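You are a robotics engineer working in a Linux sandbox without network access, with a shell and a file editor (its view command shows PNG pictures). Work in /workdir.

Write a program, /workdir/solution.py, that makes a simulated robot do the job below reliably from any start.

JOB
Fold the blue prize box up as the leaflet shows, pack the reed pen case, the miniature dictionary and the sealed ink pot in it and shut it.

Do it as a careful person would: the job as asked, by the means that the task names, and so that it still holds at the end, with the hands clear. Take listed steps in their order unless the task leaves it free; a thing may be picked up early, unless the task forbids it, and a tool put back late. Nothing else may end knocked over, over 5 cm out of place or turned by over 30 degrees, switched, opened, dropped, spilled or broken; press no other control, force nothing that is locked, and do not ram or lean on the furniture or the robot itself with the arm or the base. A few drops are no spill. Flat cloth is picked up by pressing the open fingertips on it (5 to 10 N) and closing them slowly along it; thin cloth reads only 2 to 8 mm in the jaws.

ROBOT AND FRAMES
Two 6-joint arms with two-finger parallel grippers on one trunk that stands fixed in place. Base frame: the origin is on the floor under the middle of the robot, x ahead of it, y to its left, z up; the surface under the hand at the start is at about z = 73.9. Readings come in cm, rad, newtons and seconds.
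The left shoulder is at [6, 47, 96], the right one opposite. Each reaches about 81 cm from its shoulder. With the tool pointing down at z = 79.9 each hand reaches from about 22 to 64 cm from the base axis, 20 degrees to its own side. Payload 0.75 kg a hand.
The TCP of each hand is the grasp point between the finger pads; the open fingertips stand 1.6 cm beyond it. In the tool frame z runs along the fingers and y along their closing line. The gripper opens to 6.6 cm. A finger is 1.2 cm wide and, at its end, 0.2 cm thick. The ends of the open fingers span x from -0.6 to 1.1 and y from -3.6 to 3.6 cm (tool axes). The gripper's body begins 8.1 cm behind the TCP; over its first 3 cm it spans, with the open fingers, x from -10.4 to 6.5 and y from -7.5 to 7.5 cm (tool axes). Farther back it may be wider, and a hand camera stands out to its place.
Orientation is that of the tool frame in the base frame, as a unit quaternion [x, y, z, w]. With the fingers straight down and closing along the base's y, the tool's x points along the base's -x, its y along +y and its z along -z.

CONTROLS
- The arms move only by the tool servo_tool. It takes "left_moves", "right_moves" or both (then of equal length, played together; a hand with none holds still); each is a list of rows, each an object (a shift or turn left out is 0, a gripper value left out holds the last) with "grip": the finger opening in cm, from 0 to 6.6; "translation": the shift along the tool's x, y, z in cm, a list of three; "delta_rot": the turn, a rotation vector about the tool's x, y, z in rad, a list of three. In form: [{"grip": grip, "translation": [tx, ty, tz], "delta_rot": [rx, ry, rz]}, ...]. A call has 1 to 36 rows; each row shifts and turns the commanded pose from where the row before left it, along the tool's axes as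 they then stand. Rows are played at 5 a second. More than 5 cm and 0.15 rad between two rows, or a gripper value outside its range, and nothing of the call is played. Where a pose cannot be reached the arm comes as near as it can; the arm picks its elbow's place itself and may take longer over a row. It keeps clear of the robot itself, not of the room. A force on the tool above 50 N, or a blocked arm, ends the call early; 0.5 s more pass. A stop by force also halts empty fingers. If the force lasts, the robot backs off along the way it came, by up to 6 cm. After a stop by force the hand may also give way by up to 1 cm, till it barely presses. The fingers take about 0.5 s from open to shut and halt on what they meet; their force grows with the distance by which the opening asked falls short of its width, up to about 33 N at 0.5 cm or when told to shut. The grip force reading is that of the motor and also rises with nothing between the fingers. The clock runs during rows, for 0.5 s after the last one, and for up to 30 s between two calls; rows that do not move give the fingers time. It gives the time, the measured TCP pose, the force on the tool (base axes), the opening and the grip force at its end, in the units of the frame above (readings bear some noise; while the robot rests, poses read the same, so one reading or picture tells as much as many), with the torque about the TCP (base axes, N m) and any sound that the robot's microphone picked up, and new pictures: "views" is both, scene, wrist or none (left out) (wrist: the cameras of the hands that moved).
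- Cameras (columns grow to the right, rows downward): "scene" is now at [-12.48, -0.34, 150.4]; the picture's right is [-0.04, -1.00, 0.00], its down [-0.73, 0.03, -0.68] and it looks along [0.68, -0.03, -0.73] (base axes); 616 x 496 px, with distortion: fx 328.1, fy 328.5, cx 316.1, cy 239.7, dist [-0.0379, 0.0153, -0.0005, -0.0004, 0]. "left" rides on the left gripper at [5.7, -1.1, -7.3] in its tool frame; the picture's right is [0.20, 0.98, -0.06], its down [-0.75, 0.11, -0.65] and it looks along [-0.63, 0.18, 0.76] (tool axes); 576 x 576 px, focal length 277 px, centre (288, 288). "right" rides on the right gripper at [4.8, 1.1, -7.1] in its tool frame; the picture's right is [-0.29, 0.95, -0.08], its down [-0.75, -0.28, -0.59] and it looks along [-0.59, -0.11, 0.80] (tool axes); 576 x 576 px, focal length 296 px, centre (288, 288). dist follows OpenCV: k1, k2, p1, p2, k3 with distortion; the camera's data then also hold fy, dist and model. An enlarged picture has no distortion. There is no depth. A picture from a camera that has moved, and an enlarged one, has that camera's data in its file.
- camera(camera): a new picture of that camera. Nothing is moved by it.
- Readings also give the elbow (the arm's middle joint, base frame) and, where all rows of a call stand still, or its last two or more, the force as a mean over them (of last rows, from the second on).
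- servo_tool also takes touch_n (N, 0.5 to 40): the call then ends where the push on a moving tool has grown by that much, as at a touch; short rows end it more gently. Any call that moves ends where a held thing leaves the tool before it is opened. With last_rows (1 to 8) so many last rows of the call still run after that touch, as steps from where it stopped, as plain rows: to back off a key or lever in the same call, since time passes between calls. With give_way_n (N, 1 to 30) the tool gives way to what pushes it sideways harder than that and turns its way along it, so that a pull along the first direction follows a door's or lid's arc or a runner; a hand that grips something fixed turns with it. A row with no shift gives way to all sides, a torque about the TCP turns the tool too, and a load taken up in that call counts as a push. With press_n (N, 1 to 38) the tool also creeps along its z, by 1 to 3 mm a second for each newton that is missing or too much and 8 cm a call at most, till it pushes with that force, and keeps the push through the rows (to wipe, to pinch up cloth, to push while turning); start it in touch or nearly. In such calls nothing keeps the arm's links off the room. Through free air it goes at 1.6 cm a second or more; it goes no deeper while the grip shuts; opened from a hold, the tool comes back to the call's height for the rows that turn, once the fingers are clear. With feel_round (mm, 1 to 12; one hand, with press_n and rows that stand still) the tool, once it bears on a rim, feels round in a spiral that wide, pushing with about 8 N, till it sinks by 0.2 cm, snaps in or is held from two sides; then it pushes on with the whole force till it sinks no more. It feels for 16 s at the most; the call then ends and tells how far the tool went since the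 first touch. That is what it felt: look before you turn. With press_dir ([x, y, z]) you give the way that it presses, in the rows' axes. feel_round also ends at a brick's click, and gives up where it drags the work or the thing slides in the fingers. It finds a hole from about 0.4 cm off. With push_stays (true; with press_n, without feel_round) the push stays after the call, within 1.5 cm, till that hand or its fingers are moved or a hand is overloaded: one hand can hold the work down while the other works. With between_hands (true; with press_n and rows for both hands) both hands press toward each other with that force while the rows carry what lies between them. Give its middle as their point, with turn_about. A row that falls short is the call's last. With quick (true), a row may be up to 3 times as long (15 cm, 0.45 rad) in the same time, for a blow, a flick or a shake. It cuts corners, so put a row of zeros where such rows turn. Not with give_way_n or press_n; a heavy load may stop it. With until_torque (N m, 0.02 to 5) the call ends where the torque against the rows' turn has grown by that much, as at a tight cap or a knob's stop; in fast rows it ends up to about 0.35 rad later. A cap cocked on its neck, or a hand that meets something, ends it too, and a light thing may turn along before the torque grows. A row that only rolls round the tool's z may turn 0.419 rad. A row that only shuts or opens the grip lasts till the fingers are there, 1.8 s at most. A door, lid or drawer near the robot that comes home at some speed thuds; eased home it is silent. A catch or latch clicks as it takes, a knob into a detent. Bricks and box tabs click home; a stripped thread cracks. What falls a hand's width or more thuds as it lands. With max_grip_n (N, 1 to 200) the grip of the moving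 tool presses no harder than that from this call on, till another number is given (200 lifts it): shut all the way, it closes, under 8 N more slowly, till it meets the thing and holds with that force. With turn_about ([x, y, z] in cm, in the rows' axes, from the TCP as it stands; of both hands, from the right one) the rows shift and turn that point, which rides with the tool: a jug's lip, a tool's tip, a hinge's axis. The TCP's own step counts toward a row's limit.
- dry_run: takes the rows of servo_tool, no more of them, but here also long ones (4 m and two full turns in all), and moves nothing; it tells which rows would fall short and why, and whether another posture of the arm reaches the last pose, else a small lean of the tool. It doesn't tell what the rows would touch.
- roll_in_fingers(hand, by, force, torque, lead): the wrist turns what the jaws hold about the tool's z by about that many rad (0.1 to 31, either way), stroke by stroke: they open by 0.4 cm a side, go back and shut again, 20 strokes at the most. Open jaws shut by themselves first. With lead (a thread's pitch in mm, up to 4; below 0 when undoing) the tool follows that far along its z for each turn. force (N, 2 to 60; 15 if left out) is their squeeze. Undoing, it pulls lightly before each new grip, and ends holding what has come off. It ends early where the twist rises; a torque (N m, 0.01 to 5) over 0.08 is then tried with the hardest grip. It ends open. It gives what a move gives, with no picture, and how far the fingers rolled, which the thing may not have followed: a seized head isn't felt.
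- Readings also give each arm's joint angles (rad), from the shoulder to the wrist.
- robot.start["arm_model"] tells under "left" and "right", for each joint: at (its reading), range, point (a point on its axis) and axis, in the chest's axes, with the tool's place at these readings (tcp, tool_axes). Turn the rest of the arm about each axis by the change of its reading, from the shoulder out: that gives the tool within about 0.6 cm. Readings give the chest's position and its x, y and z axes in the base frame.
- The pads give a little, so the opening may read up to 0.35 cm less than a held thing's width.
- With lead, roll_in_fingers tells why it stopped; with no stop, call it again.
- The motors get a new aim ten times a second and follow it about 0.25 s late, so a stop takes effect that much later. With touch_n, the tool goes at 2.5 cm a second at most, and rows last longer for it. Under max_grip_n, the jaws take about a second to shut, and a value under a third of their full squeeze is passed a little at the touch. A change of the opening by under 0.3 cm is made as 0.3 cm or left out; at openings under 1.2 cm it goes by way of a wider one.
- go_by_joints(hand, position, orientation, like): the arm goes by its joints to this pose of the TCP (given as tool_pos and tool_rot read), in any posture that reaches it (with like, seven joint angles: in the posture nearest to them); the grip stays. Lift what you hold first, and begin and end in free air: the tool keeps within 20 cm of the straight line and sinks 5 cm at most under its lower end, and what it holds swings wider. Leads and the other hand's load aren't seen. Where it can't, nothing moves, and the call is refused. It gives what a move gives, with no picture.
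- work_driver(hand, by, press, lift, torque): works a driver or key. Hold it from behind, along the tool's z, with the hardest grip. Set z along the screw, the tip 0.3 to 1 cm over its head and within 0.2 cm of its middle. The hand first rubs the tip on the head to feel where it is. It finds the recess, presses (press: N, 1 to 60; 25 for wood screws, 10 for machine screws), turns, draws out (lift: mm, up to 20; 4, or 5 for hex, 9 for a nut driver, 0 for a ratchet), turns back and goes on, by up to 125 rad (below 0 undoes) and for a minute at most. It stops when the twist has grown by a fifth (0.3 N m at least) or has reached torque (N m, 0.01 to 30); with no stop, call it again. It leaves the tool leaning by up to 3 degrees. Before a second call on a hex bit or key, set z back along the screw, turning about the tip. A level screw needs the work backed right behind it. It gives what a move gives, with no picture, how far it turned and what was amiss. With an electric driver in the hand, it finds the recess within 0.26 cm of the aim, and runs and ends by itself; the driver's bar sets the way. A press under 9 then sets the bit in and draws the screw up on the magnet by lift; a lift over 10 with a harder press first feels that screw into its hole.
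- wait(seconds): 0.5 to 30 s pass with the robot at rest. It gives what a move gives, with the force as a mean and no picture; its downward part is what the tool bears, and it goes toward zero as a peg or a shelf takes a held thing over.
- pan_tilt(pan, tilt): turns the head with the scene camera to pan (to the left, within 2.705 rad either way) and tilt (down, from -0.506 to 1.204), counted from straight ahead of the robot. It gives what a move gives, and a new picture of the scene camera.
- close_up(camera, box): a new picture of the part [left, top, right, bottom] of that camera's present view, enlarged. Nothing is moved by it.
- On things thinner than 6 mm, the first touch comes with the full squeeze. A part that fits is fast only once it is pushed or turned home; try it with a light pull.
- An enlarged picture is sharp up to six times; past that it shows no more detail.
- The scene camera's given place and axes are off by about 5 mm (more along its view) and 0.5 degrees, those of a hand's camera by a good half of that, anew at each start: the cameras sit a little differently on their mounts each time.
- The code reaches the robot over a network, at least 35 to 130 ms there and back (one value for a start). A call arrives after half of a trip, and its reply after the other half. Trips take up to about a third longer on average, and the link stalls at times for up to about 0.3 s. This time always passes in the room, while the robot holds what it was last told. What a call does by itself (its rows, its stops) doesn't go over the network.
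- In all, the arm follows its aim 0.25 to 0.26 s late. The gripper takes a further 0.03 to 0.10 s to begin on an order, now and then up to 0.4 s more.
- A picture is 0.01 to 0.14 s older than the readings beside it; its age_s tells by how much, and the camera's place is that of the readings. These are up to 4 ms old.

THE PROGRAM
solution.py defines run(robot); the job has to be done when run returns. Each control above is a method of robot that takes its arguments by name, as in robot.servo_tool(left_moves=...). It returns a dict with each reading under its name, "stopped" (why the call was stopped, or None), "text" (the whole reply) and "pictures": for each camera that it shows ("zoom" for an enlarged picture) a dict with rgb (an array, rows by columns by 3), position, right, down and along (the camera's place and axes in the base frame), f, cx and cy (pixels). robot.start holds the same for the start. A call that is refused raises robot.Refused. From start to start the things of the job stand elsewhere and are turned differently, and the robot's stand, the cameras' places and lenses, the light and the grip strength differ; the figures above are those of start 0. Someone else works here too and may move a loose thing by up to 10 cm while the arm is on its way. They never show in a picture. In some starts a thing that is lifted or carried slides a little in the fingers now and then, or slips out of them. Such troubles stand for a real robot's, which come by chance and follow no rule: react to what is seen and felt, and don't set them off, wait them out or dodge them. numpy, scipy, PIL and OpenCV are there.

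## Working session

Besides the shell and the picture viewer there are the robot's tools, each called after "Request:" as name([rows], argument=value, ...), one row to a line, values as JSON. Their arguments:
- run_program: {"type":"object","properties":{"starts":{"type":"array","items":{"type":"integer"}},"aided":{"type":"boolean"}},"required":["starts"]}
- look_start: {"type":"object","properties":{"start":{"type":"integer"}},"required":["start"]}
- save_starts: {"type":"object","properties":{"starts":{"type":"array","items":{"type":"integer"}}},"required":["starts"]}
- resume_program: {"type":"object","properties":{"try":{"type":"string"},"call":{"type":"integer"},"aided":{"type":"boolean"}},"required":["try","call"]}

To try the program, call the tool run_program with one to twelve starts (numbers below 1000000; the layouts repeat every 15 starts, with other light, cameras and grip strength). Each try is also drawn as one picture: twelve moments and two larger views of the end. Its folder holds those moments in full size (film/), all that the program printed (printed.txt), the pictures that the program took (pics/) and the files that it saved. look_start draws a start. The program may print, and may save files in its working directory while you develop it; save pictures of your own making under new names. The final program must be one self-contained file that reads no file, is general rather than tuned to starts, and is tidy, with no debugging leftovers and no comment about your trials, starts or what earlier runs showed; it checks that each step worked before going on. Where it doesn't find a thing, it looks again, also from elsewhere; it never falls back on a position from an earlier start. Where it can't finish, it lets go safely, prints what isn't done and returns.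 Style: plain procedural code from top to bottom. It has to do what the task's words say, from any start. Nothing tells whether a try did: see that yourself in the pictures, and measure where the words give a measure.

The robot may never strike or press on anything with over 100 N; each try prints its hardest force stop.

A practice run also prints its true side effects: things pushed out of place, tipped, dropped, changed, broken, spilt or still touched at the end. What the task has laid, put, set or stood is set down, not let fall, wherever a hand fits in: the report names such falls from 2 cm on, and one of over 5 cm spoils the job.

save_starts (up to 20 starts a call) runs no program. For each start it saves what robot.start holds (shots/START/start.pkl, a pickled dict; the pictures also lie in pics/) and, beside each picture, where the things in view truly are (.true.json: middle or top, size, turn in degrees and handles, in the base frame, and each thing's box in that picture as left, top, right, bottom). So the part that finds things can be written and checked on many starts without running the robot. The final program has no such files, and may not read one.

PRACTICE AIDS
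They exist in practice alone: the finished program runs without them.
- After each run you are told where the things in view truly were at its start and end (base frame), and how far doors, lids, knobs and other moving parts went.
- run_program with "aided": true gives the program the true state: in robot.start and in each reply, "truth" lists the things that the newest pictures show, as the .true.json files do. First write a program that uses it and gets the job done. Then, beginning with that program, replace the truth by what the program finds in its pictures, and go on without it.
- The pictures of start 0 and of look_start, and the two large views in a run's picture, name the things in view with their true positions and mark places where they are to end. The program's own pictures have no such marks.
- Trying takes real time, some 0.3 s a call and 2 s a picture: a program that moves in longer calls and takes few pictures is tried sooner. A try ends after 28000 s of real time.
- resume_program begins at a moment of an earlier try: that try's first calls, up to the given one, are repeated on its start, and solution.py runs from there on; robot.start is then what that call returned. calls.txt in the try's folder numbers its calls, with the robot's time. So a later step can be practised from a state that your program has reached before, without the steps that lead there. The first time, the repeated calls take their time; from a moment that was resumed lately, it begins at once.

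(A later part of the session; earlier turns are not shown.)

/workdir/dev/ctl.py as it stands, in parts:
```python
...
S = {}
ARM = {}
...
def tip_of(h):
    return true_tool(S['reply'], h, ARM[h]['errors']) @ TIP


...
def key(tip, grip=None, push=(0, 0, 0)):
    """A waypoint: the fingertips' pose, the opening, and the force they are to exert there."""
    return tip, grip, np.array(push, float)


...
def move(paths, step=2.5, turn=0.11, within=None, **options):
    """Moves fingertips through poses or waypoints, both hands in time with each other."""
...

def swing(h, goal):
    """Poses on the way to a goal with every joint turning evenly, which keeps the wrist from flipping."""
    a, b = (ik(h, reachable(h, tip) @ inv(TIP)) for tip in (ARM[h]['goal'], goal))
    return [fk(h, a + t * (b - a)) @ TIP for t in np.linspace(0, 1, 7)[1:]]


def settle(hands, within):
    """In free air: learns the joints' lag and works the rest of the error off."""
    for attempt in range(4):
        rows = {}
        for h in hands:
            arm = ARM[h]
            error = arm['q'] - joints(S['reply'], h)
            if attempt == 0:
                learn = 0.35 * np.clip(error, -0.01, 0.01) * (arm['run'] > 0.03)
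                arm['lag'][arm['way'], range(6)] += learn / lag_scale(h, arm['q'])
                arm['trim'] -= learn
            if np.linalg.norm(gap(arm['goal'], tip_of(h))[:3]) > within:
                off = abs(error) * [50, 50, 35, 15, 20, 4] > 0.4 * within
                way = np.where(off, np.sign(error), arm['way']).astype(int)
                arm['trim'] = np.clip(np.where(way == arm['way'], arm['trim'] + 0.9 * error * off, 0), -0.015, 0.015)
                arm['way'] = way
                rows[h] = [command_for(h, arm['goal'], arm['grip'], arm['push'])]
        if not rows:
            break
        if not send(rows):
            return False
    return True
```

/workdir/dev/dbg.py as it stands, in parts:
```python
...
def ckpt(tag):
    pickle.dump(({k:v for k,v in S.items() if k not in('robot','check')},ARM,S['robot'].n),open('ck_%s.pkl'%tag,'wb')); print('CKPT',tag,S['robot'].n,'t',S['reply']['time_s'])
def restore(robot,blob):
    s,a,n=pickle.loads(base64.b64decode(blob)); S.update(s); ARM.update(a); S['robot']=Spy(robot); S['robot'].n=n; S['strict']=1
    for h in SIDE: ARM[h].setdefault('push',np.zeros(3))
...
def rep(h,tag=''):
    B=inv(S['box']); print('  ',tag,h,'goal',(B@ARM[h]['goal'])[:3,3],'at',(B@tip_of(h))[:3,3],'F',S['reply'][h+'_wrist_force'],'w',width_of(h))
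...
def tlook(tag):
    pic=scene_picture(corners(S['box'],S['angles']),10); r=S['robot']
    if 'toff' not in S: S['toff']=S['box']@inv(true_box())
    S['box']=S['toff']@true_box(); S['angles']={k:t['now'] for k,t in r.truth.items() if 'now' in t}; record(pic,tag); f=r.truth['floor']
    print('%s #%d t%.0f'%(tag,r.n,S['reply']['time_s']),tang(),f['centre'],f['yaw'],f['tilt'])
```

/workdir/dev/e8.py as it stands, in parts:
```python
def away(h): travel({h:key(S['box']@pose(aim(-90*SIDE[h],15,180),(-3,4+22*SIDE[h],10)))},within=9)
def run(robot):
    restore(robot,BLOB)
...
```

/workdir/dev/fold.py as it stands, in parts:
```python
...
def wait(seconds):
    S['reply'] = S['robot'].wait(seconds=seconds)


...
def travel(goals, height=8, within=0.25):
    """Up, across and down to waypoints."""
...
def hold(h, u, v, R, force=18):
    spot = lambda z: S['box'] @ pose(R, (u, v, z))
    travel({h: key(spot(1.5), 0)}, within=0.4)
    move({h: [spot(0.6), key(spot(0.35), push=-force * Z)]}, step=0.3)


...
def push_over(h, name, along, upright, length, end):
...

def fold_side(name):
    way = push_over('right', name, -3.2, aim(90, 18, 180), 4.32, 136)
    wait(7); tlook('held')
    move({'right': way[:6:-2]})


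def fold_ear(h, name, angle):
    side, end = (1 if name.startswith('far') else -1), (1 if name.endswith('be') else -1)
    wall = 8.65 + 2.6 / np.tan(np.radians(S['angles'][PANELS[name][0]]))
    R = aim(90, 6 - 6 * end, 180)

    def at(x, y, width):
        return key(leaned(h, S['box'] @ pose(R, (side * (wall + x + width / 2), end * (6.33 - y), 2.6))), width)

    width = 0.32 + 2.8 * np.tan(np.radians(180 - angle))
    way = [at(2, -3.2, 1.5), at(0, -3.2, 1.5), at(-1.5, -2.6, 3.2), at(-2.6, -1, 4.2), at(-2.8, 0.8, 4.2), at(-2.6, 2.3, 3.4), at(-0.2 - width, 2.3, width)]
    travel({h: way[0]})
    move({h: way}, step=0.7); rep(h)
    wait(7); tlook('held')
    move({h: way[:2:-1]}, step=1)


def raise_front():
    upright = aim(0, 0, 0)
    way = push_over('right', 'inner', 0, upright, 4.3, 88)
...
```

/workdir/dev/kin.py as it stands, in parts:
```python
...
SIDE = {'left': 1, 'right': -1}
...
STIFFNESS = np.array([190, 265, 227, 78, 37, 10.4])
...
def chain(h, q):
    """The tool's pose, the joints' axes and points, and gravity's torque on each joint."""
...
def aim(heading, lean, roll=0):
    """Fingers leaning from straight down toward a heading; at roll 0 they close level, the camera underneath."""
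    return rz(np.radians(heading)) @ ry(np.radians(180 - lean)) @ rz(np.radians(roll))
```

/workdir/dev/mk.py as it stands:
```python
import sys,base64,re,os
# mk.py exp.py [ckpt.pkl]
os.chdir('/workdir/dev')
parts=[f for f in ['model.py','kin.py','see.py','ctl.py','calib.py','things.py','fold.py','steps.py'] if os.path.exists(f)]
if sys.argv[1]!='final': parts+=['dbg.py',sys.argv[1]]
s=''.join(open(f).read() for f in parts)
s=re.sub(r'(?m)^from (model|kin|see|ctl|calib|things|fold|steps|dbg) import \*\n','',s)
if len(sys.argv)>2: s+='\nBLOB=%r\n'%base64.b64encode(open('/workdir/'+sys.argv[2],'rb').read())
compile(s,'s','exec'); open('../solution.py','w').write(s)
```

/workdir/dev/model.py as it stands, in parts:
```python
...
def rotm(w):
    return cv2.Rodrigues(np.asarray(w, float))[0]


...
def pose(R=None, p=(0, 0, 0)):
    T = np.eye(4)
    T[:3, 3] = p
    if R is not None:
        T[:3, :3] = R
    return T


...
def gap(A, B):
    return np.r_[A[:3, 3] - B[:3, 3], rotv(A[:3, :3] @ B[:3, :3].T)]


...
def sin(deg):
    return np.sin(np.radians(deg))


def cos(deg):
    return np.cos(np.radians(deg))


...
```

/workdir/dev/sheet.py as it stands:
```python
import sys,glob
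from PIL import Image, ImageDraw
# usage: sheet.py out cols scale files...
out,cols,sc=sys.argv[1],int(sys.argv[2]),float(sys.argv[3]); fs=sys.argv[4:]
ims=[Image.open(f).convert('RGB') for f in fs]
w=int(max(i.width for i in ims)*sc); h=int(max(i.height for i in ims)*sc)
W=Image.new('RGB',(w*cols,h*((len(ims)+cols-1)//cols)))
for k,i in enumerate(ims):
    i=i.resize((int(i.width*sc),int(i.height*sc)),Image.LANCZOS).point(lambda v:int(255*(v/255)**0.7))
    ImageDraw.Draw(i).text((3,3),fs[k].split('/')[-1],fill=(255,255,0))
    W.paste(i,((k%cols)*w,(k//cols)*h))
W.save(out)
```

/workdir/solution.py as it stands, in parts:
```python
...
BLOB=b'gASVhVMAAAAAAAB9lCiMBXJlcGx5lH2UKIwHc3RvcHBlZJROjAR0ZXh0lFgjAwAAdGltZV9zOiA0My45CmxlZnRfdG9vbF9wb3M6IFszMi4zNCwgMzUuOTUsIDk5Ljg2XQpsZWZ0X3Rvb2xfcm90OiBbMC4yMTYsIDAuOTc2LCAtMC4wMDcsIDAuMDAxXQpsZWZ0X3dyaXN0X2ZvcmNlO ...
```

View /workdir/start0/pics/000_scene.png

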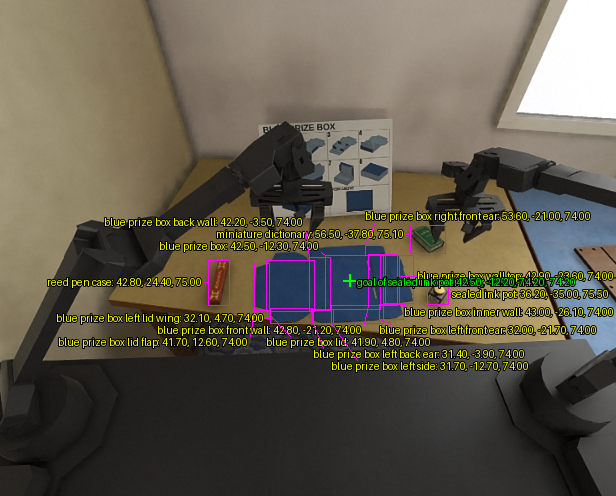

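```bash
cd /workdir; ls runs/002_start0 runs/002_start0/pics runs/003_start0/pics | head -60; python3 dev/sheet.py view/a.png 3 0.8 runs/023_start0/s_078_sides.png runs/023_start0/s_083_held.png runs/023_start0/s_090_held.png runs/023_start0/s_103_held.png runs/023_start0/s_113_held.png runs/023_start0/s_118_ears.png; cat runs/023_start0/printed.txt | cut -c1-220; cat shots/0/pics/000_scene.true.json | head -c 3000
```

```text
runs/002_start0:
calls.txt
film
film.png
pics
printed.txt
solution.py

runs/002_start0/pics:
000_left.json
000_left.png
000_right.json
000_right.png
000_scene.json
000_scene.png
001_left.json
001_left.png
001_right.json
001_right.png
001_scene.json
001_scene.png
002_zoom.json
002_zoom.png
003_zoom.json
003_zoom.png
004_zoom.json
004_zoom.png
005_zoom.json
005_zoom.png
006_zoom.json
006_zoom.png
007_zoom.json
007_zoom.png
008_zoom.json
008_zoom.png
009_zoom.json
009_zoom.png

runs/003_start0/pics:
000_left.json
000_left.png
000_right.json
000_right.png
000_scene.json
000_scene.png
007_zoom.json
007_zoom.png
028_zoom.json
028_zoom.png
029_right.json
029_right.png
030_zoom.json
030_zoom.png
032_zoom.json
032_zoom.png
034_zoom.json
034_zoom.png
037_zoom.json
037_zoom.png
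moved #37 t60  [40.0, -9.7, 74.0] 0.0 0
   start far 5.0
rolled #45 t79 far=43 [39.4, -10.1, 74.0] 0.0 0
free #48 t81 far=17 [38.2, -10.0, 74.0] -1.0 0
   start near 5.11
rolled #54 t99 near=43 [39.1, -9.3, 74.0] -2.0 0
free #57 t101 near=17 [40.1, -9.1, 74.0] -2.0 0
hold #61 t112 far=17 near=17 [40.0, -8.9, 74.0] -2.0 0
CKPT a 61 t 112.4
    right goal [-3.29 -3.2   2.49] at [-3.4  -3.15  2.76] F [-7.4, -6.0, 6.5] w 6.59
held #66 t128 far=17 near=131 [40.2, -8.7, 74.0] -1.0 0
free #68 t130 far=17 near=77 [40.2, -8.7, 74.0] -1.0 0
    right goal [ 3.29 -3.2   2.49] at [ 4.13 -3.21  3.24] F [11.0, 3.0, 0.0] w 6.59
held #74 t147 far=113 near=77 [40.1, -8.7, 74.0] -2.0 0
free #76 t149 far=66 near=77 [40.1, -8.7, 74.0] -2.0 0
sides #78 t153 far=66 near=77 [40.1, -8.7, 74.0] -2.0 0
CKPT b 78 t 152.7
    right goal [-8.14 -4.03  2.6 ] at [-7.73 -6.04  2.56] F [-15.3, -34.4, 20.4] w 1.73
held #83 t168 back=2 far=66 front=-8 inner=4 near=120 near_be=-2 near_fe=16 top=2 [41.5, -6.5, 74.2] -10.0 2
free #85 t170 back=2 far=66 front=-8 inner=3 near=119 near_be=-2 near_fe=16 top=2 [41.0, -7.3, 74.2] -7.0 2
    right goal [ 8.72 -4.03  2.6 ] at [10.88 -6.51  2.61] F [13.1, -8.9, 1.9] w 1.69
held #90 t186 far=93 far_fe=13 inner=1 near=77 near_be=-1 [40.8, -8.0, 74.0] 2.0 0
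free #92 t188 far=119 far_fe=2 inner=1 near=77 near_be=-1 [39.9, -8.4, 74.0] -1.0 0
hold #97 t197 inner=1 near_be=-1 near_fe=4 [39.2, -8.1, 74.0] -2.0 0
   CHECK 101 {'hands': -0.5}
    right goal [-8.14  4.03  2.6 ] at [-8.54  4.43  2.53] F [-4.8, -4.7, 3.1] w 1.84
held #103 t215 near=112 near_be=1 near_fe=2 [39.8, -8.1, 74.0] 0.0 0
free #105 t217 back=1 far=68 front=-1 near=131 near_be=-2 near_fe=2 [40.1, -8.1, 74.2] 1.0 1
   CHECK 111 {'hands': -0.3}
    right goal [8.61 4.03 2.6 ] at [8.74 4.36 2.79] F [-8.1, -8.2, 4.1] w 1.84
held #113 t235 far=113 far_be=1 front=1 near_be=1 [39.8, -8.2, 74.0] 0.0 0
free #115 t237 far=122 far_be=1 front=1 near=77 near_be=1 [39.5, -8.2, 74.0] 0.0 0
ears #118 t244 front=1 inner=1 near_be=1 near_fe=3 [39.0, -7.5, 74.0] 0.0 0
CKPT c 118 t 243.8
{"time_s": 0.0, "things": [{"name": "blue prize box", "centre": [42.5, -12.3, 74.0], "size": [17.3, 13.3, 0.3], "yaw": 2.0, "tilt": 0, "foot_top_z": [73.9, 74.2], "box": [325, 255, 380, 309]}, {"name": "reed pen case", "centre": [42.8, 24.4, 75.0], "size": [13.8, 2.8, 2.2], "yaw": -2.0, "tilt": 0, "foot_top_z": [73.9, 76.1], "box": [208, 260, 229, 305]}, {"name": "blue prize box inside", "top": [42.5, -12.2, 74.2], "size": [14.6, 9.6], "yaw": 2.0}, {"name": "miniature dictionary", "centre": [56.5, -37.8, 75.1], "size": [5.5, 8.4, 2.4], "yaw": -62.0, "tilt": 0, "foot_top_z": [73.9, 76.3], "box": [410, 225, 445, 253]}, {"name": "sealed ink pot", "centre": [36.2, -35.0, 75.5], "size": [4.1, 4.1, 3.3], "yaw": -133.0, "tilt": 0, "foot_top_z": [73.9, 77.2], "box": [427, 284, 448, 304]}, {"name": "blue prize box inner wall", "centre": [43.0, -26.1, 74.0], "handles": [[43.0, -27.4, 74.0]], "moves": "turns", "axis": [-1.0, -0.03, 0.0], "pivot": [42.9, -24.0, 74.0], "now": 0.0, "shut_open": [90.0, 0.0], "box":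 [385, 255, 413, 303]}, {"name": "blue prize box wall top", "centre": [42.9, -23.6, 74.0], "moves": "turns", "axis": [-1.0, -0.03, 0.0], "pivot": [42.9, -23.3, 74.0], "now": -0.0, "shut_open": [90.0, 0.0], "box": [383, 255, 399, 303]}, {"name": "blue prize box left front ear", "centre": [32.0, -21.7, 74.0], "handles": [[33.0, -23.8, 74.0]], "moves": "turns", "axis": [-1.0, -0.03, 0.0], "pivot": [31.9, -19.0, 74.0], "now": -0.0, "shut_open": [90.0, 0.0], "box": [379, 304, 403, 319]}, {"name": "blue prize box front wall", "centre": [42.8, -21.2, 74.0], "moves": "turns", "axis": [-1.0, -0.03, 0.0], "pivot": [42.7, -19.0, 74.0], "now": -0.0, "shut_open": [90.0, 0.0], "box": [368, 254, 397, 305]}, {"name": "blue prize box left lid wing", "centre": [32.1, 4.7, 74.0], "handles": [[31.0, 5.7, 74.0]], "moves": "turns", "axis": [-0.03, 1.0, 0.0], "pivot": [33.7, 4.5, 74.0], "now": 0.0, "shut_open": [90.0, 0.0], "box": [270, 308, 312, 323]}, {"name": "blue prize box lid", "centre": [41.9, 4.8, 74.0], "moves": "turns", "axis": [1.0, 0.03, 0.0], "pivot": [42.1, -1.4, 74.0], "now": -0.0, "shut_open": [90.0, 0.0], "box": [266, 260, 314, 311]}, {"name": "blue prize box left back ear", "centre": [31.4, -3.9, 74.0], "handles": [[32.2, -2.1, 74.0]], "moves": "turns", "axis": [1.0, 0.03, 0.0], "pivot": [31.4, -6.4, 74.0], "now": 0.0, "shut_open": [90.0, 0.0], "box": [313, 309, 333, 323]}, {"name": "blue prize box back wall", "centre": [42.2, -3.5, 74.0], "moves": "turns", "axis": [1.0, 0.03, 0.0], "pivot": [42.3, -5.7, 74.0], "now": -0.0, "shut_open": [90.0, 0.0], "box": [309, 257, 330, 310]}, {"name": "blue prize box left side", "centre": [31.7, -12.7, 74.0], "moves": "turns", "axis": [-0.03, 1.0, 0.0], "pivot": [33.9, -12.6, 74.0], "now": 0.0, "shut_open": [90.0, 0.0], "box": [331, 305, 383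, 323]}, {"name": "blue prize box lid flap", "centre": [41.7, 12.6, 74.0], "handles": [[41.6, 13.6, 74.0]], "moves": "turns", "axis": [1.0, 0.03, 0.0], "pivot": [41.7, 10.9, 74.0], "
```

View /workdir/view/a.png

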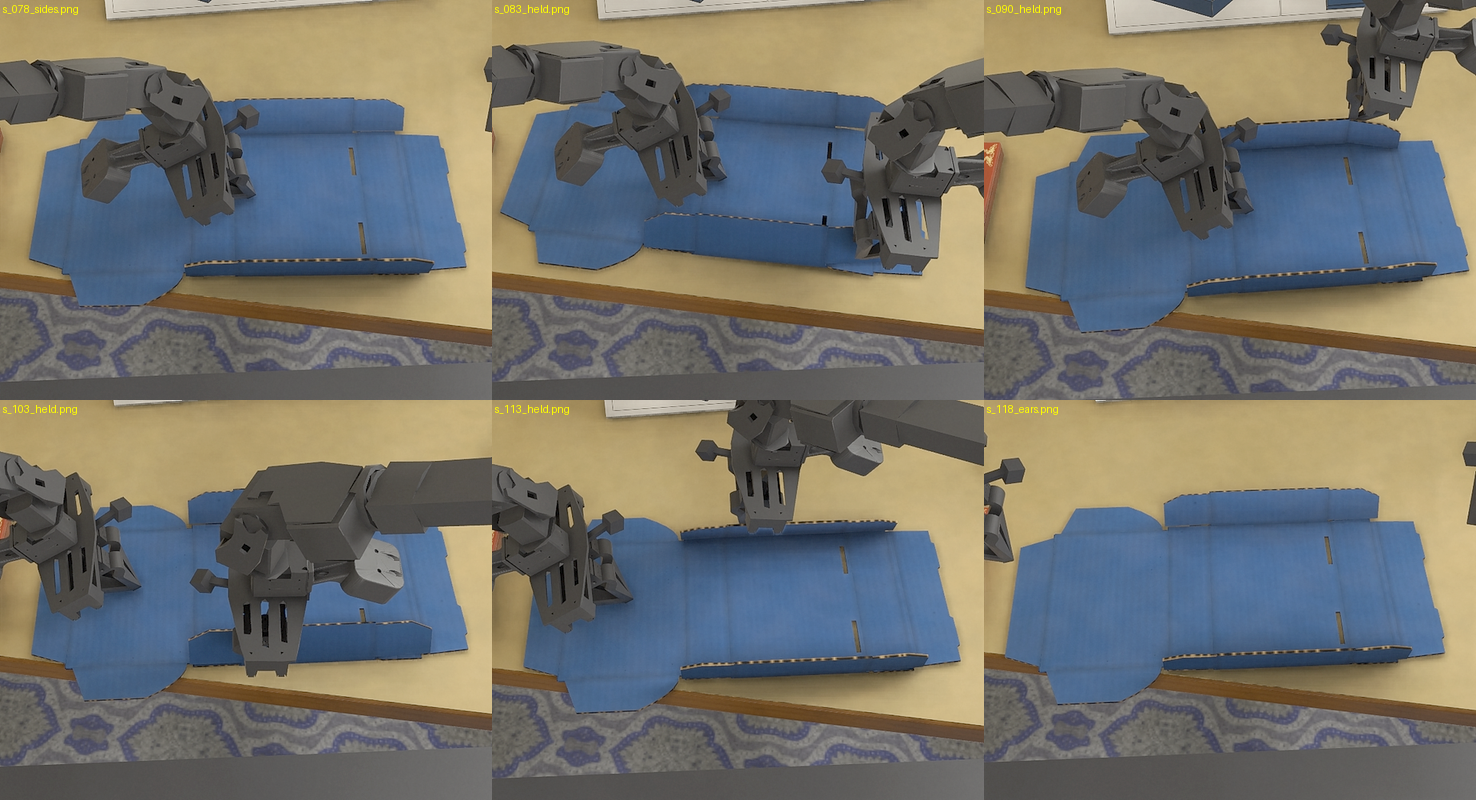

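```bash
cd /workdir; python3 dev/sheet.py view/a.png 4 0.6 runs/002_start0/pics/00[2-9]_zoom.png; python3 - <<'E'
import json
d=json.load(open('/workdir/shots/0/pics/000_scene.true.json'))
for t in d['things'][14:]: print(t)
E
```

```text
{'name': 'blue prize box lid flap', 'centre': [41.7, 12.6, 74.0], 'handles': [[41.6, 13.6, 74.0]], 'moves': 'turns', 'axis': [1.0, 0.03, 0.0], 'pivot': [41.7, 10.9, 74.0], 'now': 0.0, 'shut_open': [90.0, 0.0], 'box': [254, 263, 269, 310]}
{'name': 'blue prize box right front ear', 'centre': [53.6, -21.0, 74.0], 'handles': [[53.3, -23.1, 74.0]], 'moves': 'turns', 'axis': [-1.0, -0.03, 0.0], 'pivot': [53.6, -18.3, 74.0], 'now': -0.0, 'shut_open': [90.0, 0.0], 'box': [365, 245, 385, 255]}
```

View /workdir/view/a.png

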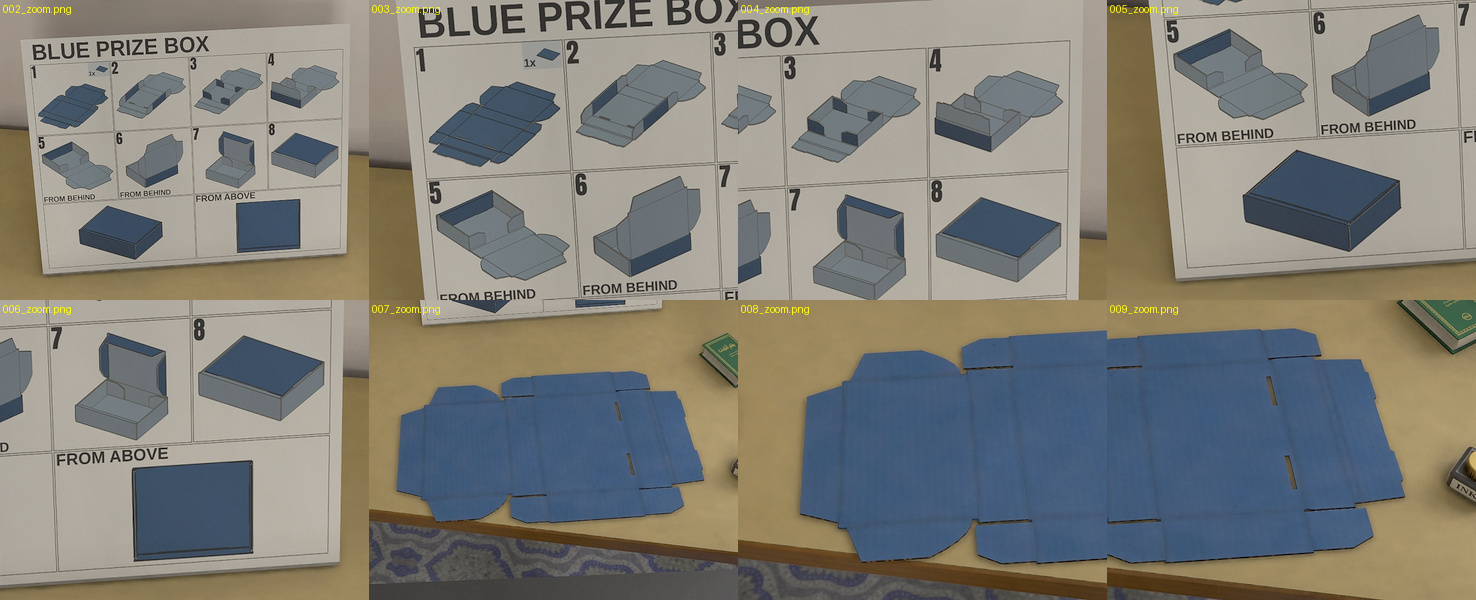

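```bash
cd /workdir; python3 - <<'E'
import re
s=open('dev/fold.py').read()
a=s.index('def fold_side'); 
s=s[:a]+'''def fold_side(name):
    way = push_over('right', name, -3.2, aim(90, 18, 180), 4.32, 136)
    insist('right', 16); rep('right')
    wait(7); tlook('held')
    move({'right': way[:6:-2]})


def fold_ear(h, name, end):
    """Pushes the ear round by its low outer corner, where the push cannot tip the side over."""
    side, along = (1 if name.startswith('far') else -1), SIDE[h]

    def at(a):
        R = rotm(np.radians(-side * np.interp(a, [0, 40, 100, 150], [-8, 0, 0, 10])) * Y) @ aim(-90 * along, 28, 180)
        u, v = 8.9 - 4.1 * sin(a) + 0.15 * cos(a), 6.33 + 4.1 * cos(a) + 0.15 * sin(a) + np.interp(a, [0, 60], [0, 0.5])
        return key(S['box'] @ pose(R, [side * u, along * v, 0.9] - side * np.sign(R[0, 1]) * 3.3 * R[:, 1]), 6.6)

    way = [at(a) for a in np.linspace(-22, end, 22)]
    travel({h: way[0]})
    move({h: way[:9]}); rep(h); tlook('part')
    move({h: way[9:]})
    insist(h, 10); rep(h)
    wait(7); tlook('held')
    move({h: way[:10:-2]})
'''
open('dev/fold.py','w').write(s)
s=open('dev/ctl.py').read()
a=s.index('def swing'); b=s.index('def settle')
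s=s[:a]+s[b:]
s=s.rstrip('\n')+'''


def insist(h, limit, within=0.15):
    """Against a load: pushes harder, up to a limit, till the fingertips are where they should be."""
    arm = ARM[h]
    for _ in range(3):
        error = gap(arm['goal'], tip_of(h))[:3]
        if np.linalg.norm(error) < within or np.linalg.norm(arm['push']) > limit - 0.1:
            break
        _, axes, points, _ = chain(h, arm['q'])
        J = np.cross(axes, arm['goal'][:3, 3] - points)
        push = arm['push'] + np.linalg.solve(J.T / STIFFNESS @ J / 100, error)
        move({h: [key(arm['goal'], push=push * min(1, limit / np.linalg.norm(push)))]})


'''
open('dev/ctl.py','w').write(s)
open('dev/dbg.py','a').write('''def away(h): travel({h:key(S['box']@pose(aim(-90*SIDE[h],15,180),(-3,4+22*SIDE[h],10)))},within=9)
''')
E
cat > dev/e9.py <<'E'
def run(robot):
    restore(robot,BLOB)
    fold_side('far'); tlook('free')
    for name in ('near_fe','far_fe'):
        fold_ear('right',name,140); tlook('free')
    away('left'); hold('right',0,-11,aim(80,28,180),22); tlook('hold')
    for name in ('near_be','far_be'):
        fold_ear('left',name,145); tlook('free')
    away('right'); away('left'); tlook('ears'); ckpt('c')
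E
python3 dev/mk.py e9.py runs/023_start0/ck_b.pkl && python3 dev/fake.py | grep -B1 CHECK
```

```text
(no output)
```

Request:
resume_program(try="023_start0", call=78, aided=true)

```text
start 0: the program ran to its end; ended at 254 s after 51 calls; force stops 0; side effects: prize roll is still touched; prize back is still touched; prize right back ear is still touched; picture: runs/024_start0/film.png
truly, at the start (base frame, cm): blue prize box middle [42.5, -12.3, 74.0], turned 2.0 degrees; reed pen case middle [42.8, 24.4, 75.0], turned -2.0 degrees; blue prize box inside top [42.5, -12.2, 74.2], turned 2.0 degrees; miniature dictionary middle [56.5, -37.8, 75.1], turned -62.0 degrees; sealed ink pot middle [36.2, -35.0, 75.5], turned -133.0 degrees; blue prize box inner wall middle [43.0, -26.1, 74.0], turned to 0.0 degrees (shut 90.0, open 0.0); blue prize box wall top middle [42.9, -23.6, 74.0], turned to -0.0 degrees (shut 90.0, open 0.0); blue prize box left front ear middle [32.0, -21.7, 74.0], turned to -0.0 degrees (shut 90.0, open 0.0); blue prize box front wall middle [42.8, -21.2, 74.0], turned to -0.0 degrees (shut 90.0, open 0.0); blue prize box left lid wing middle [32.1, 4.7, 74.0], turned to 0.0 degrees (shut 90.0, open 0.0); blue prize box lid middle [41.9, 4.8, 74.0], turned to -0.0 degrees (shut 90.0, open 0.0); blue prize box left back ear middle [31.4, -3.9, 74.0], turned to 0.0 degrees (shut 90.0, open 0.0); blue prize box back wall middle [42.2, -3.5, 74.0], turned to -0.0 degrees (shut 90.0, open 0.0); blue prize box left side middle [31.7, -12.7, 74.0], turned to 0.0 degrees (shut 90.0, open 0.0); blue prize box lid flap middle [41.7, 12.6, 74.0], turned to 0.0 degrees (shut 90.0, open 0.0); blue prize box right front ear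 middle [53.6, -21.0, 74.0], turned to -0.0 degrees (shut 90.0, open 0.0)
truly, at the end (base frame, cm): blue prize box middle [39.5, -8.5, 74.0], turned 4.0 degrees; reed pen case middle [42.8, 24.4, 75.0], turned -2.0 degrees; blue prize box inside top [39.5, -8.3, 74.2], turned 4.0 degrees; miniature dictionary middle [56.5, -37.8, 75.1], turned -62.0 degrees; sealed ink pot middle [36.2, -35.0, 75.5], turned -133.0 degrees; blue prize box right back ear middle [49.5, 1.0, 74.9], turned to -2.1 degrees (shut 90.0, open 0.0); blue prize box wall top middle [40.2, -19.8, 74.0], turned to -0.4 degrees (shut 90.0, open 0.0); blue prize box inner wall middle [40.4, -22.2, 74.0], turned to 0.7 degrees (shut 90.0, open 0.0); blue prize box front wall middle [40.1, -17.3, 74.0], turned to -0.1 degrees (shut 90.0, open 0.0); blue prize box right lid wing middle [48.1, 9.6, 74.0], turned to 0.0 degrees (shut 90.0, open 0.0); blue prize box right front ear middle [49.5, -15.5, 77.1], turned to 58.9 degrees (shut 90.0, open 0.0); blue prize box back wall middle [38.9, 0.3, 74.0], turned to 0.0 degrees (shut 90.0, open 0.0); blue prize box right side middle [50.0, -7.8, 75.0], turned to 26.2 degrees (shut 90.0, open 0.0); blue prize box left front ear middle [32.4, -16.8, 76.9], turned to 55.2 degrees (shut 90.0, open 0.0); blue prize box lid middle [38.3, 8.6, 74.0], turned to 0.0 degrees (shut 90.0, open 0.0); blue prize box left side middle [29.9, -9.1, 75.9], turned to 62.8 degrees (shut 90.0, open 0.0)
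truly, parts that move: blue prize box inner wall turns from 90 (shut) to 0 (open) degrees: 0 at the start, 0 to 0.7 on the way, 0.7 at the end; blue prize box wall top turns from 90 (shut) to 0 (open) degrees: -0 at the start, -0.5 to -0 on the way, -0.4 at the end; blue prize box left front ear turns from 90 (shut) to 0 (open) degrees: -0 at the start, -0 to 114.1 on the way, 55.2 at the end; blue prize box front wall turns from 90 (shut) to 0 (open) degrees: -0 at the start, -0.3 to 0.1 on the way, -0.1 at the end; blue prize box left lid wing turns from 90 (shut) to 0 (open) degrees: 0 at the start, 0 to 0 on the way, 0 at the end; blue prize box lid turns from 90 (shut) to 0 (open) degrees: -0 at the start, -0.2 to 0.1 on the way, 0 at the end; blue prize box left back ear turns from 90 (shut) to 0 (open) degrees: 0 at the start, 0 to 129.6 on the way, 76.7 at the end; blue prize box back wall turns from 90 (shut) to 0 (open) degrees: -0 at the start, -0 to 0.2 on the way, 0 at the end
    right goal [ 3.29 -3.2   2.49] at [ 3.82 -3.21  2.69] F [13.3, 6.1, -2.4] w 6.59
    right goal [ 3.29 -3.2   2.49] at [ 3.36 -3.29  2.53] F [6.5, 1.3, 3.8] w 6.59
held #85 t172 far=134 near=77 [40.0, -8.8, 74.0] -2.0 0
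free #87 t174 far=88 near=77 [40.0, -8.8, 74.0] -2.0 0
    right goal [-3.1  -9.91  0.9 ] at [-3.27 -9.97  0.7 ] F [-6.9, -2.7, 3.1] w 6.59
part #91 t180 far=79 near=82 near_fe=39 [40.0, -8.8, 74.0] -2.0 0
    right goal [-2.88 -3.79  0.44] at [-1.38 -4.93  0.83] F [-5.1, -25.6, 18.1] w 6.59
held #95 t192 far=79 near=68 near_fe=114 [40.0, -8.5, 74.0] -1.0 0
free #97 t194 far=79 near=68 near_fe=67 [40.0, -8.5, 74.0] -1.0 0
    right goal [ 3.1  -9.91  0.9 ] at [ 3.29 -9.94  1.03] F [8.6, 2.8, -4.1] w 6.59
part #100 t199 far=86 far_fe=37 near=68 near_fe=67 [40.0, -8.5, 74.0] -1.0 0
    right goal [ 2.88 -3.79  0.44] at [ 3.47 -4.83  0.83] F [-17.8, -31.1, 30.2] w 6.59
held #104 t211 far=64 far_fe=103 near=68 near_fe=67 [41.5, -7.6, 74.0] 2.0 0
free #106 t213 far=67 far_fe=59 near=65 near_fe=55 [41.3, -7.7, 74.0] 2.0 0
hold #110 t220 far=67 far_fe=59 near=65 near_fe=55 [39.8, -7.9, 74.0] 2.0 0
    left goal [-2.99  9.84  0.9 ] at [-3.18  9.56  1.05] F [-6.1, 5.4, 3.0] w 6.59
part #114 t227 far_fe=59 near=87 near_be=43 near_fe=55 [39.8, -7.9, 74.0] 2.0 0
    left goal [-3.17  3.56  0.38] at [-2.15  3.82  0.84] F [6.5, 8.4, 14.6] w 6.59
held #119 t240 far=67 far_fe=59 near=63 near_be=129 near_fe=55 [39.7, -7.9, 74.0] 2.0 0
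free #121 t242 far_fe=59 inner=1 near=63 near_be=77 near_fe=55 [39.7, -7.9, 74.0] 2.0 0
    left goal [2.99 9.84 0.9 ] at [ 5.39 10.27  3.28] F [10.4, 5.5, 9.4] w 6.59
part #128 t251 far=63 far_be=11 far_fe=59 inner=1 near_be=77 near_fe=55 [39.0, -8.1, 74.0] 5.0 0
   [129 254s] stopped in row 13 (left hand): the arm was blocked (hand on something outside); the commanded pose is now the measured one
```

```bash
cd /workdir; python3 dev/sheet.py view/a.png 3 0.7 runs/024_start0/s_{091,095,104,106,119,121}*.png
```

```text
(no output)
```

View /workdir/view/a.png

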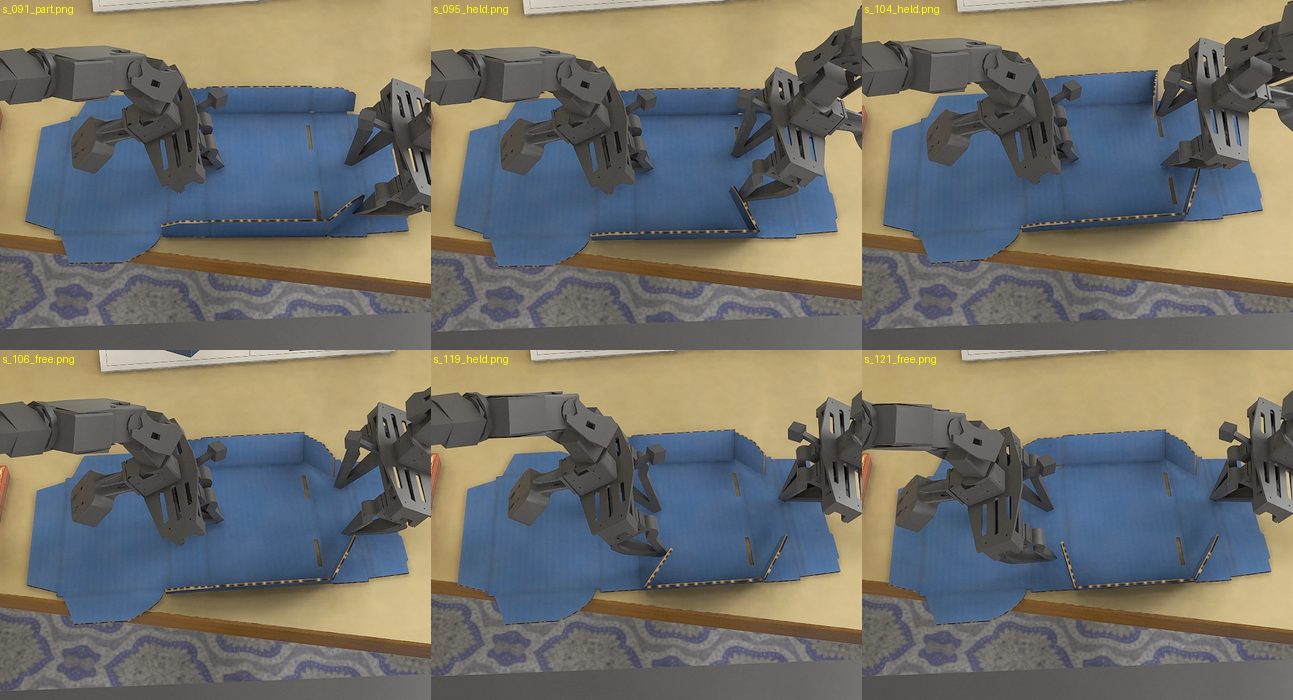

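```bash
cd /workdir; python3 - <<'E'
s=open('dev/fold.py').read()
a=s.index('def fold_ear'); 
s=s[:a]+'''def fold_ear(h, name, reach=2.8):
    """Breaks the crease by the ear's low corner, then slides both fingers over the corner, one backing the side."""
    side, end = (1 if name.startswith('far') else -1), SIDE[h]

    def at(u, v, z, width):
        return key(S['box'] @ pose(aim(-90 * end, 28, 180), (side * (u - width / 2), end * (6.33 + v), z)), width)

    travel({h: at(11.2, 4, 1, 4.4)})
    move({h: [at(8.9 - 3.8 * sin(a), 4 * cos(a) + 0.5 * sin(a), 1, 3.8) for a in range(0, 101, 10)]}, step=0.7); rep(h); tlook('part')
    move({h: [at(5.3, 3, 1.4, 3.8), at(6.5, 5.4, 2.2, 3.8), at(9.9, 5.4, 2.2, 3.8)]}, step=1.2); tlook('back')
    way = [at(9.9, 2, 2.2, 3.8), at(9.8, -0.3, 2.2, 3.8), at(9.3, -1.5, 2.2, 3.2), at(9.1, -reach, 2.2, 2.45)]
    move({h: way}, step=0.5); rep(h)
    insist(h, 6); rep(h)
    wait(7); tlook('held')
    move({h: way[::-1]}, step=0.8)
'''
open('dev/fold.py','w').write(s)
E
cat > dev/e9.py <<'E'
def run(robot):
    restore(robot,BLOB)
    fold_side('far'); tlook('free')
    for name in ('near_fe','far_fe'):
        fold_ear('right',name); tlook('free')
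    away('left'); hold('right',0,-11,aim(80,28,180),22); tlook('hold')
    for name in ('near_be','far_be'):
        fold_ear('left',name); tlook('free')
    away('right'); away('left'); tlook('ears'); ckpt('c')
E
python3 dev/mk.py e9.py runs/023_start0/ck_b.pkl && python3 dev/fake.py | grep -B1 CHECK
```

```text
-- back 106
   CHECK 107 {'left reach': -0.6}
```

Request:
resume_program(try="023_start0", call=78, aided=true)

```text
start 0: the program ran to its end; ended at 291 s after 66 calls; force stops 0; side effects: none; picture: runs/025_start0/film.png
truly, at the start (base frame, cm): blue prize box middle [42.5, -12.3, 74.0], turned 2.0 degrees; reed pen case middle [42.8, 24.4, 75.0], turned -2.0 degrees; blue prize box inside top [42.5, -12.2, 74.2], turned 2.0 degrees; miniature dictionary middle [56.5, -37.8, 75.1], turned -62.0 degrees; sealed ink pot middle [36.2, -35.0, 75.5], turned -133.0 degrees; blue prize box inner wall middle [43.0, -26.1, 74.0], turned to 0.0 degrees (shut 90.0, open 0.0); blue prize box wall top middle [42.9, -23.6, 74.0], turned to -0.0 degrees (shut 90.0, open 0.0); blue prize box left front ear middle [32.0, -21.7, 74.0], turned to -0.0 degrees (shut 90.0, open 0.0); blue prize box front wall middle [42.8, -21.2, 74.0], turned to -0.0 degrees (shut 90.0, open 0.0); blue prize box left lid wing middle [32.1, 4.7, 74.0], turned to 0.0 degrees (shut 90.0, open 0.0); blue prize box lid middle [41.9, 4.8, 74.0], turned to -0.0 degrees (shut 90.0, open 0.0); blue prize box left back ear middle [31.4, -3.9, 74.0], turned to 0.0 degrees (shut 90.0, open 0.0); blue prize box back wall middle [42.2, -3.5, 74.0], turned to -0.0 degrees (shut 90.0, open 0.0); blue prize box left side middle [31.7, -12.7, 74.0], turned to 0.0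 degrees (shut 90.0, open 0.0); blue prize box lid flap middle [41.7, 12.6, 74.0], turned to 0.0 degrees (shut 90.0, open 0.0); blue prize box right front ear middle [53.6, -21.0, 74.0], turned to -0.0 degrees (shut 90.0, open 0.0)
truly, at the end (base frame, cm): blue prize box middle [38.1, -8.8, 74.0], turned -4.0 degrees; reed pen case middle [42.8, 24.4, 75.0], turned -2.0 degrees; blue prize box inside top [38.1, -8.6, 74.2], turned -4.0 degrees; miniature dictionary middle [56.5, -37.8, 75.1], turned -62.0 degrees; sealed ink pot middle [36.2, -35.0, 75.5], turned -133.0 degrees; blue prize box lid flap middle [39.8, 16.1, 74.0], turned to 0.1 degrees (shut 90.0, open 0.0); blue prize box inner wall middle [37.1, -22.5, 74.0], turned to 0.4 degrees (shut 90.0, open 0.0); blue prize box wall top middle [37.3, -20.1, 74.0], turned to 0.2 degrees (shut 90.0, open 0.0); blue prize box left front ear middle [30.8, -15.9, 76.6], turned to 61.8 degrees (shut 90.0, open 0.0); blue prize box front wall middle [37.4, -17.6, 74.0], turned to -0.2 degrees (shut 90.0, open 0.0); blue prize box lid middle [39.3, 8.3, 74.0], turned to 0.1 degrees (shut 90.0, open 0.0); blue prize box left lid wing middle [29.5, 9.3, 74.0], turned to 0.0 degrees (shut 90.0, open 0.0); blue prize box right front ear middle [44.0, -16.0, 76.6], turned to 80.0 degrees (shut 90.0, open 0.0); blue prize box right lid wing middle [49.1, 7.9, 74.0], turned to 0.0 degrees (shut 90.0, open 0.0); blue prize box back wall middle [38.7, 0.0, 74.0], turned to -0.0 degrees (shut 90.0, open 0.0); blue prize box left back ear middle [31.6, -0.8, 76.6], turned to 60.0 degrees (shut 90.0, open 0.0)
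truly, parts that move: blue prize box inner wall turns from 90 (shut) to 0 (open) degrees: 0 at the start, 0 to 0.4 on the way, 0.4 at the end; blue prize box wall top turns from 90 (shut) to 0 (open) degrees: -0 at the start, -0.1 to 1.2 on the way, 0.2 at the end; blue prize box left front ear turns from 90 (shut) to 0 (open) degrees: -0 at the start, -0 to 106.2 on the way, 61.8 at the end; blue prize box front wall turns from 90 (shut) to 0 (open) degrees: -0 at the start, -0.3 to 3.1 on the way, -0.2 at the end; blue prize box left lid wing turns from 90 (shut) to 0 (open) degrees: 0 at the start, 0 to 0 on the way, 0 at the end; blue prize box lid turns from 90 (shut) to 0 (open) degrees: -0 at the start, -0.3 to 0.1 on the way, 0.1 at the end; blue prize box left back ear turns from 90 (shut) to 0 (open) degrees: 0 at the start, 0 to 102.9 on the way, 60 at the end; blue prize box back wall turns from 90 (shut) to 0 (open) degrees: -0 at the start, -0.9 to 0.9 on the way, -0 at the end
r=86 near=77 [39.9, -8.8, 74.0] -2.0 0
    right goal [-3.26 -6.13  1.  ] at [-3.11 -6.33  0.76] F [-4.5, -5.0, 2.9] w 3.78
part #90 t180 far=79 near=76 near_fe=98 [39.9, -8.8, 74.0] -2.0 0
back #92 t183 far=79 near=70 near_fe=48 [39.9, -8.8, 74.0] -2.0 0
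    right goal [-7.88 -3.53  2.2 ] at [-8.06 -4.71  1.32] F [-10.9, -19.5, 5.7] w 2.56
    right goal [-7.88 -3.53  2.2 ] at [-8.28 -4.02  1.52] F [-8.9, -15.7, -6.9] w 2.56
held #96 t196 far=79 near=92 near_fe=106 [39.9, -7.6, 74.1] -13.0 1
free #98 t198 far=79 near=77 near_fe=62 [39.9, -7.7, 74.0] -13.0 0
    right goal [ 3.26 -6.13  1.  ] at [ 3.24 -6.32  0.81] F [-6.0, -4.6, 2.7] w 3.74
part #101 t205 far=79 far_fe=103 near=77 near_fe=62 [39.8, -7.7, 74.0] -13.0 0
back #103 t208 far=71 far_fe=51 near=77 near_fe=62 [39.8, -7.8, 74.0] -13.0 0
    right goal [ 7.88 -3.53  2.2 ] at [ 9.29 -5.    1.85] F [-5.3, -11.6, 2.5] w 2.52
    right goal [ 7.88 -3.53  2.2 ] at [ 8.44 -4.2   1.82] F [-2.0, -11.8, 1.3] w 2.48
held #107 t221 far=93 far_fe=136 near=77 near_fe=62 [40.2, -7.9, 74.0] -7.0 0
free #109 t223 far=79 far_fe=80 near=77 near_fe=62 [40.0, -8.0, 74.0] -8.0 0
hold #114 t231 far=79 far_fe=80 near=77 near_fe=62 [39.1, -8.0, 74.0] -8.0 0
    left goal [-3.26  6.13  1.  ] at [-3.08  6.38  0.82] F [-5.3, 7.8, 1.9] w 3.78
part #118 t239 far_fe=80 near=76 near_be=98 near_fe=62 [39.1, -8.0, 74.0] -8.0 0
back #120 t242 far=79 far_fe=80 near=70 near_be=49 near_fe=62 [39.1, -8.0, 74.0] -8.0 0
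    left goal [-7.88  3.53  2.2 ] at [-8.32  5.02  0.62] F [-10.6, 26.2, 4.0] w 2.56
    left goal [-7.88  3.53  2.2 ] at [-8.54  4.33  1.11] F [-8.2, 19.3, -3.9] w 2.59
held #124 t254 back=-1 far=79 far_fe=80 front=3 near=91 near_be=103 near_fe=62 [38.4, -9.2, 74.4] -1.0 3
free #126 t257 far=79 far_fe=80 near=78 near_be=60 near_fe=62 [38.5, -9.2, 74.0] -1.0 0
    left goal [3.26 6.13 1.  ] at [3.33 6.36 0.6 ] F [-7.7, 8.7, 2.7] w 3.82
part #132 t266 far=79 far_be=105 far_fe=80 near_be=60 near_fe=62 [38.3, -9.1, 74.0] -1.0 0
back #134 t269 far=74 far_be=52 far_fe=80 near_fe=62 [38.3, -9.1, 74.0] -1.0 0
    left goal [7.87 3.53 2.2 ] at [8.83 4.52 1.7 ] F [-9.4, 12.9, 1.7] w 2.45
    left goal [7.87 3.53 2.2 ] at [8.25 3.84 1.82] F [7.2, 2.1, 6.2] w 2.48
held #139 t283 far=92 far_be=144 far_fe=80 near_be=60 near_fe=62 [38.9, -8.9, 74.0] -4.0 0
free #141 t285 far=80 far_be=85 far_fe=80 near_be=60 near_fe=62 [38.7, -8.8, 74.0] -4.0 0
ears #144 t291 far_fe=80 near_be=60 near_fe=62 [38.1, -8.8, 74.0] -4.0 0
CKPT c 144 t 290.8
```

```bash
cd /workdir; python3 - <<'E'
s=open('dev/fold.py').read()
a=s.index('def fold_ear'); 
s=s[:a]+'''def fold_ear(h, name, angle=140):
    """Breaks the crease by the ear's low corner, then pinches the ear toward the side, which the other finger backs."""
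    side, end = (1 if name.startswith('far') else -1), SIDE[h]

    def at(u, v, z, width, force=0):
        tip = S['box'] @ pose(aim(-90 * end, 25 + 7 * end, 180), (side * (u - width / 2), end * (6.33 + v), z))
        return key(tip, width, -end * force * S['box'][:3, 1])

    travel({h: at(11.2, 4, 1, 4.4)})
    move({h: [at(8.9 - 3.8 * sin(a), 4 * cos(a) + 0.5 * sin(a), 1.1, 3.8, 3 * sin(a)) for a in range(0, 111, 10)]}, step=0.7); rep(h); tlook('part')
    move({h: [at(5.3, 3, 1.4, 4.3), at(6.5, 5, 1.5, 4.3), at(10, 5, 1.5, 4.3)]}, step=1.2); tlook('back')
    way = [at(10, 2.6, 1.5, 4.3), at(10, 0, 1.8, 5, 3)]
    for a in np.linspace(100, angle, 9):
        outer = np.interp(a, [100, 130], [9.9, 9.05])
        way.append(at(outer, 3.6 * cos(a), 0.022 * a - 0.2, outer - 8.65 + 3.6 * sin(a), 4))
    move({h: way}, step=0.5); rep(h)
    insist(h, 7); rep(h)
    wait(7); tlook('held')
    move({h: way[::-1]}, step=0.8)
'''
open('dev/fold.py','w').write(s)
E
python3 dev/mk.py e9.py runs/023_start0/ck_b.pkl && python3 dev/fake.py | grep -B1 CHECK
```

```text
(no output)
```

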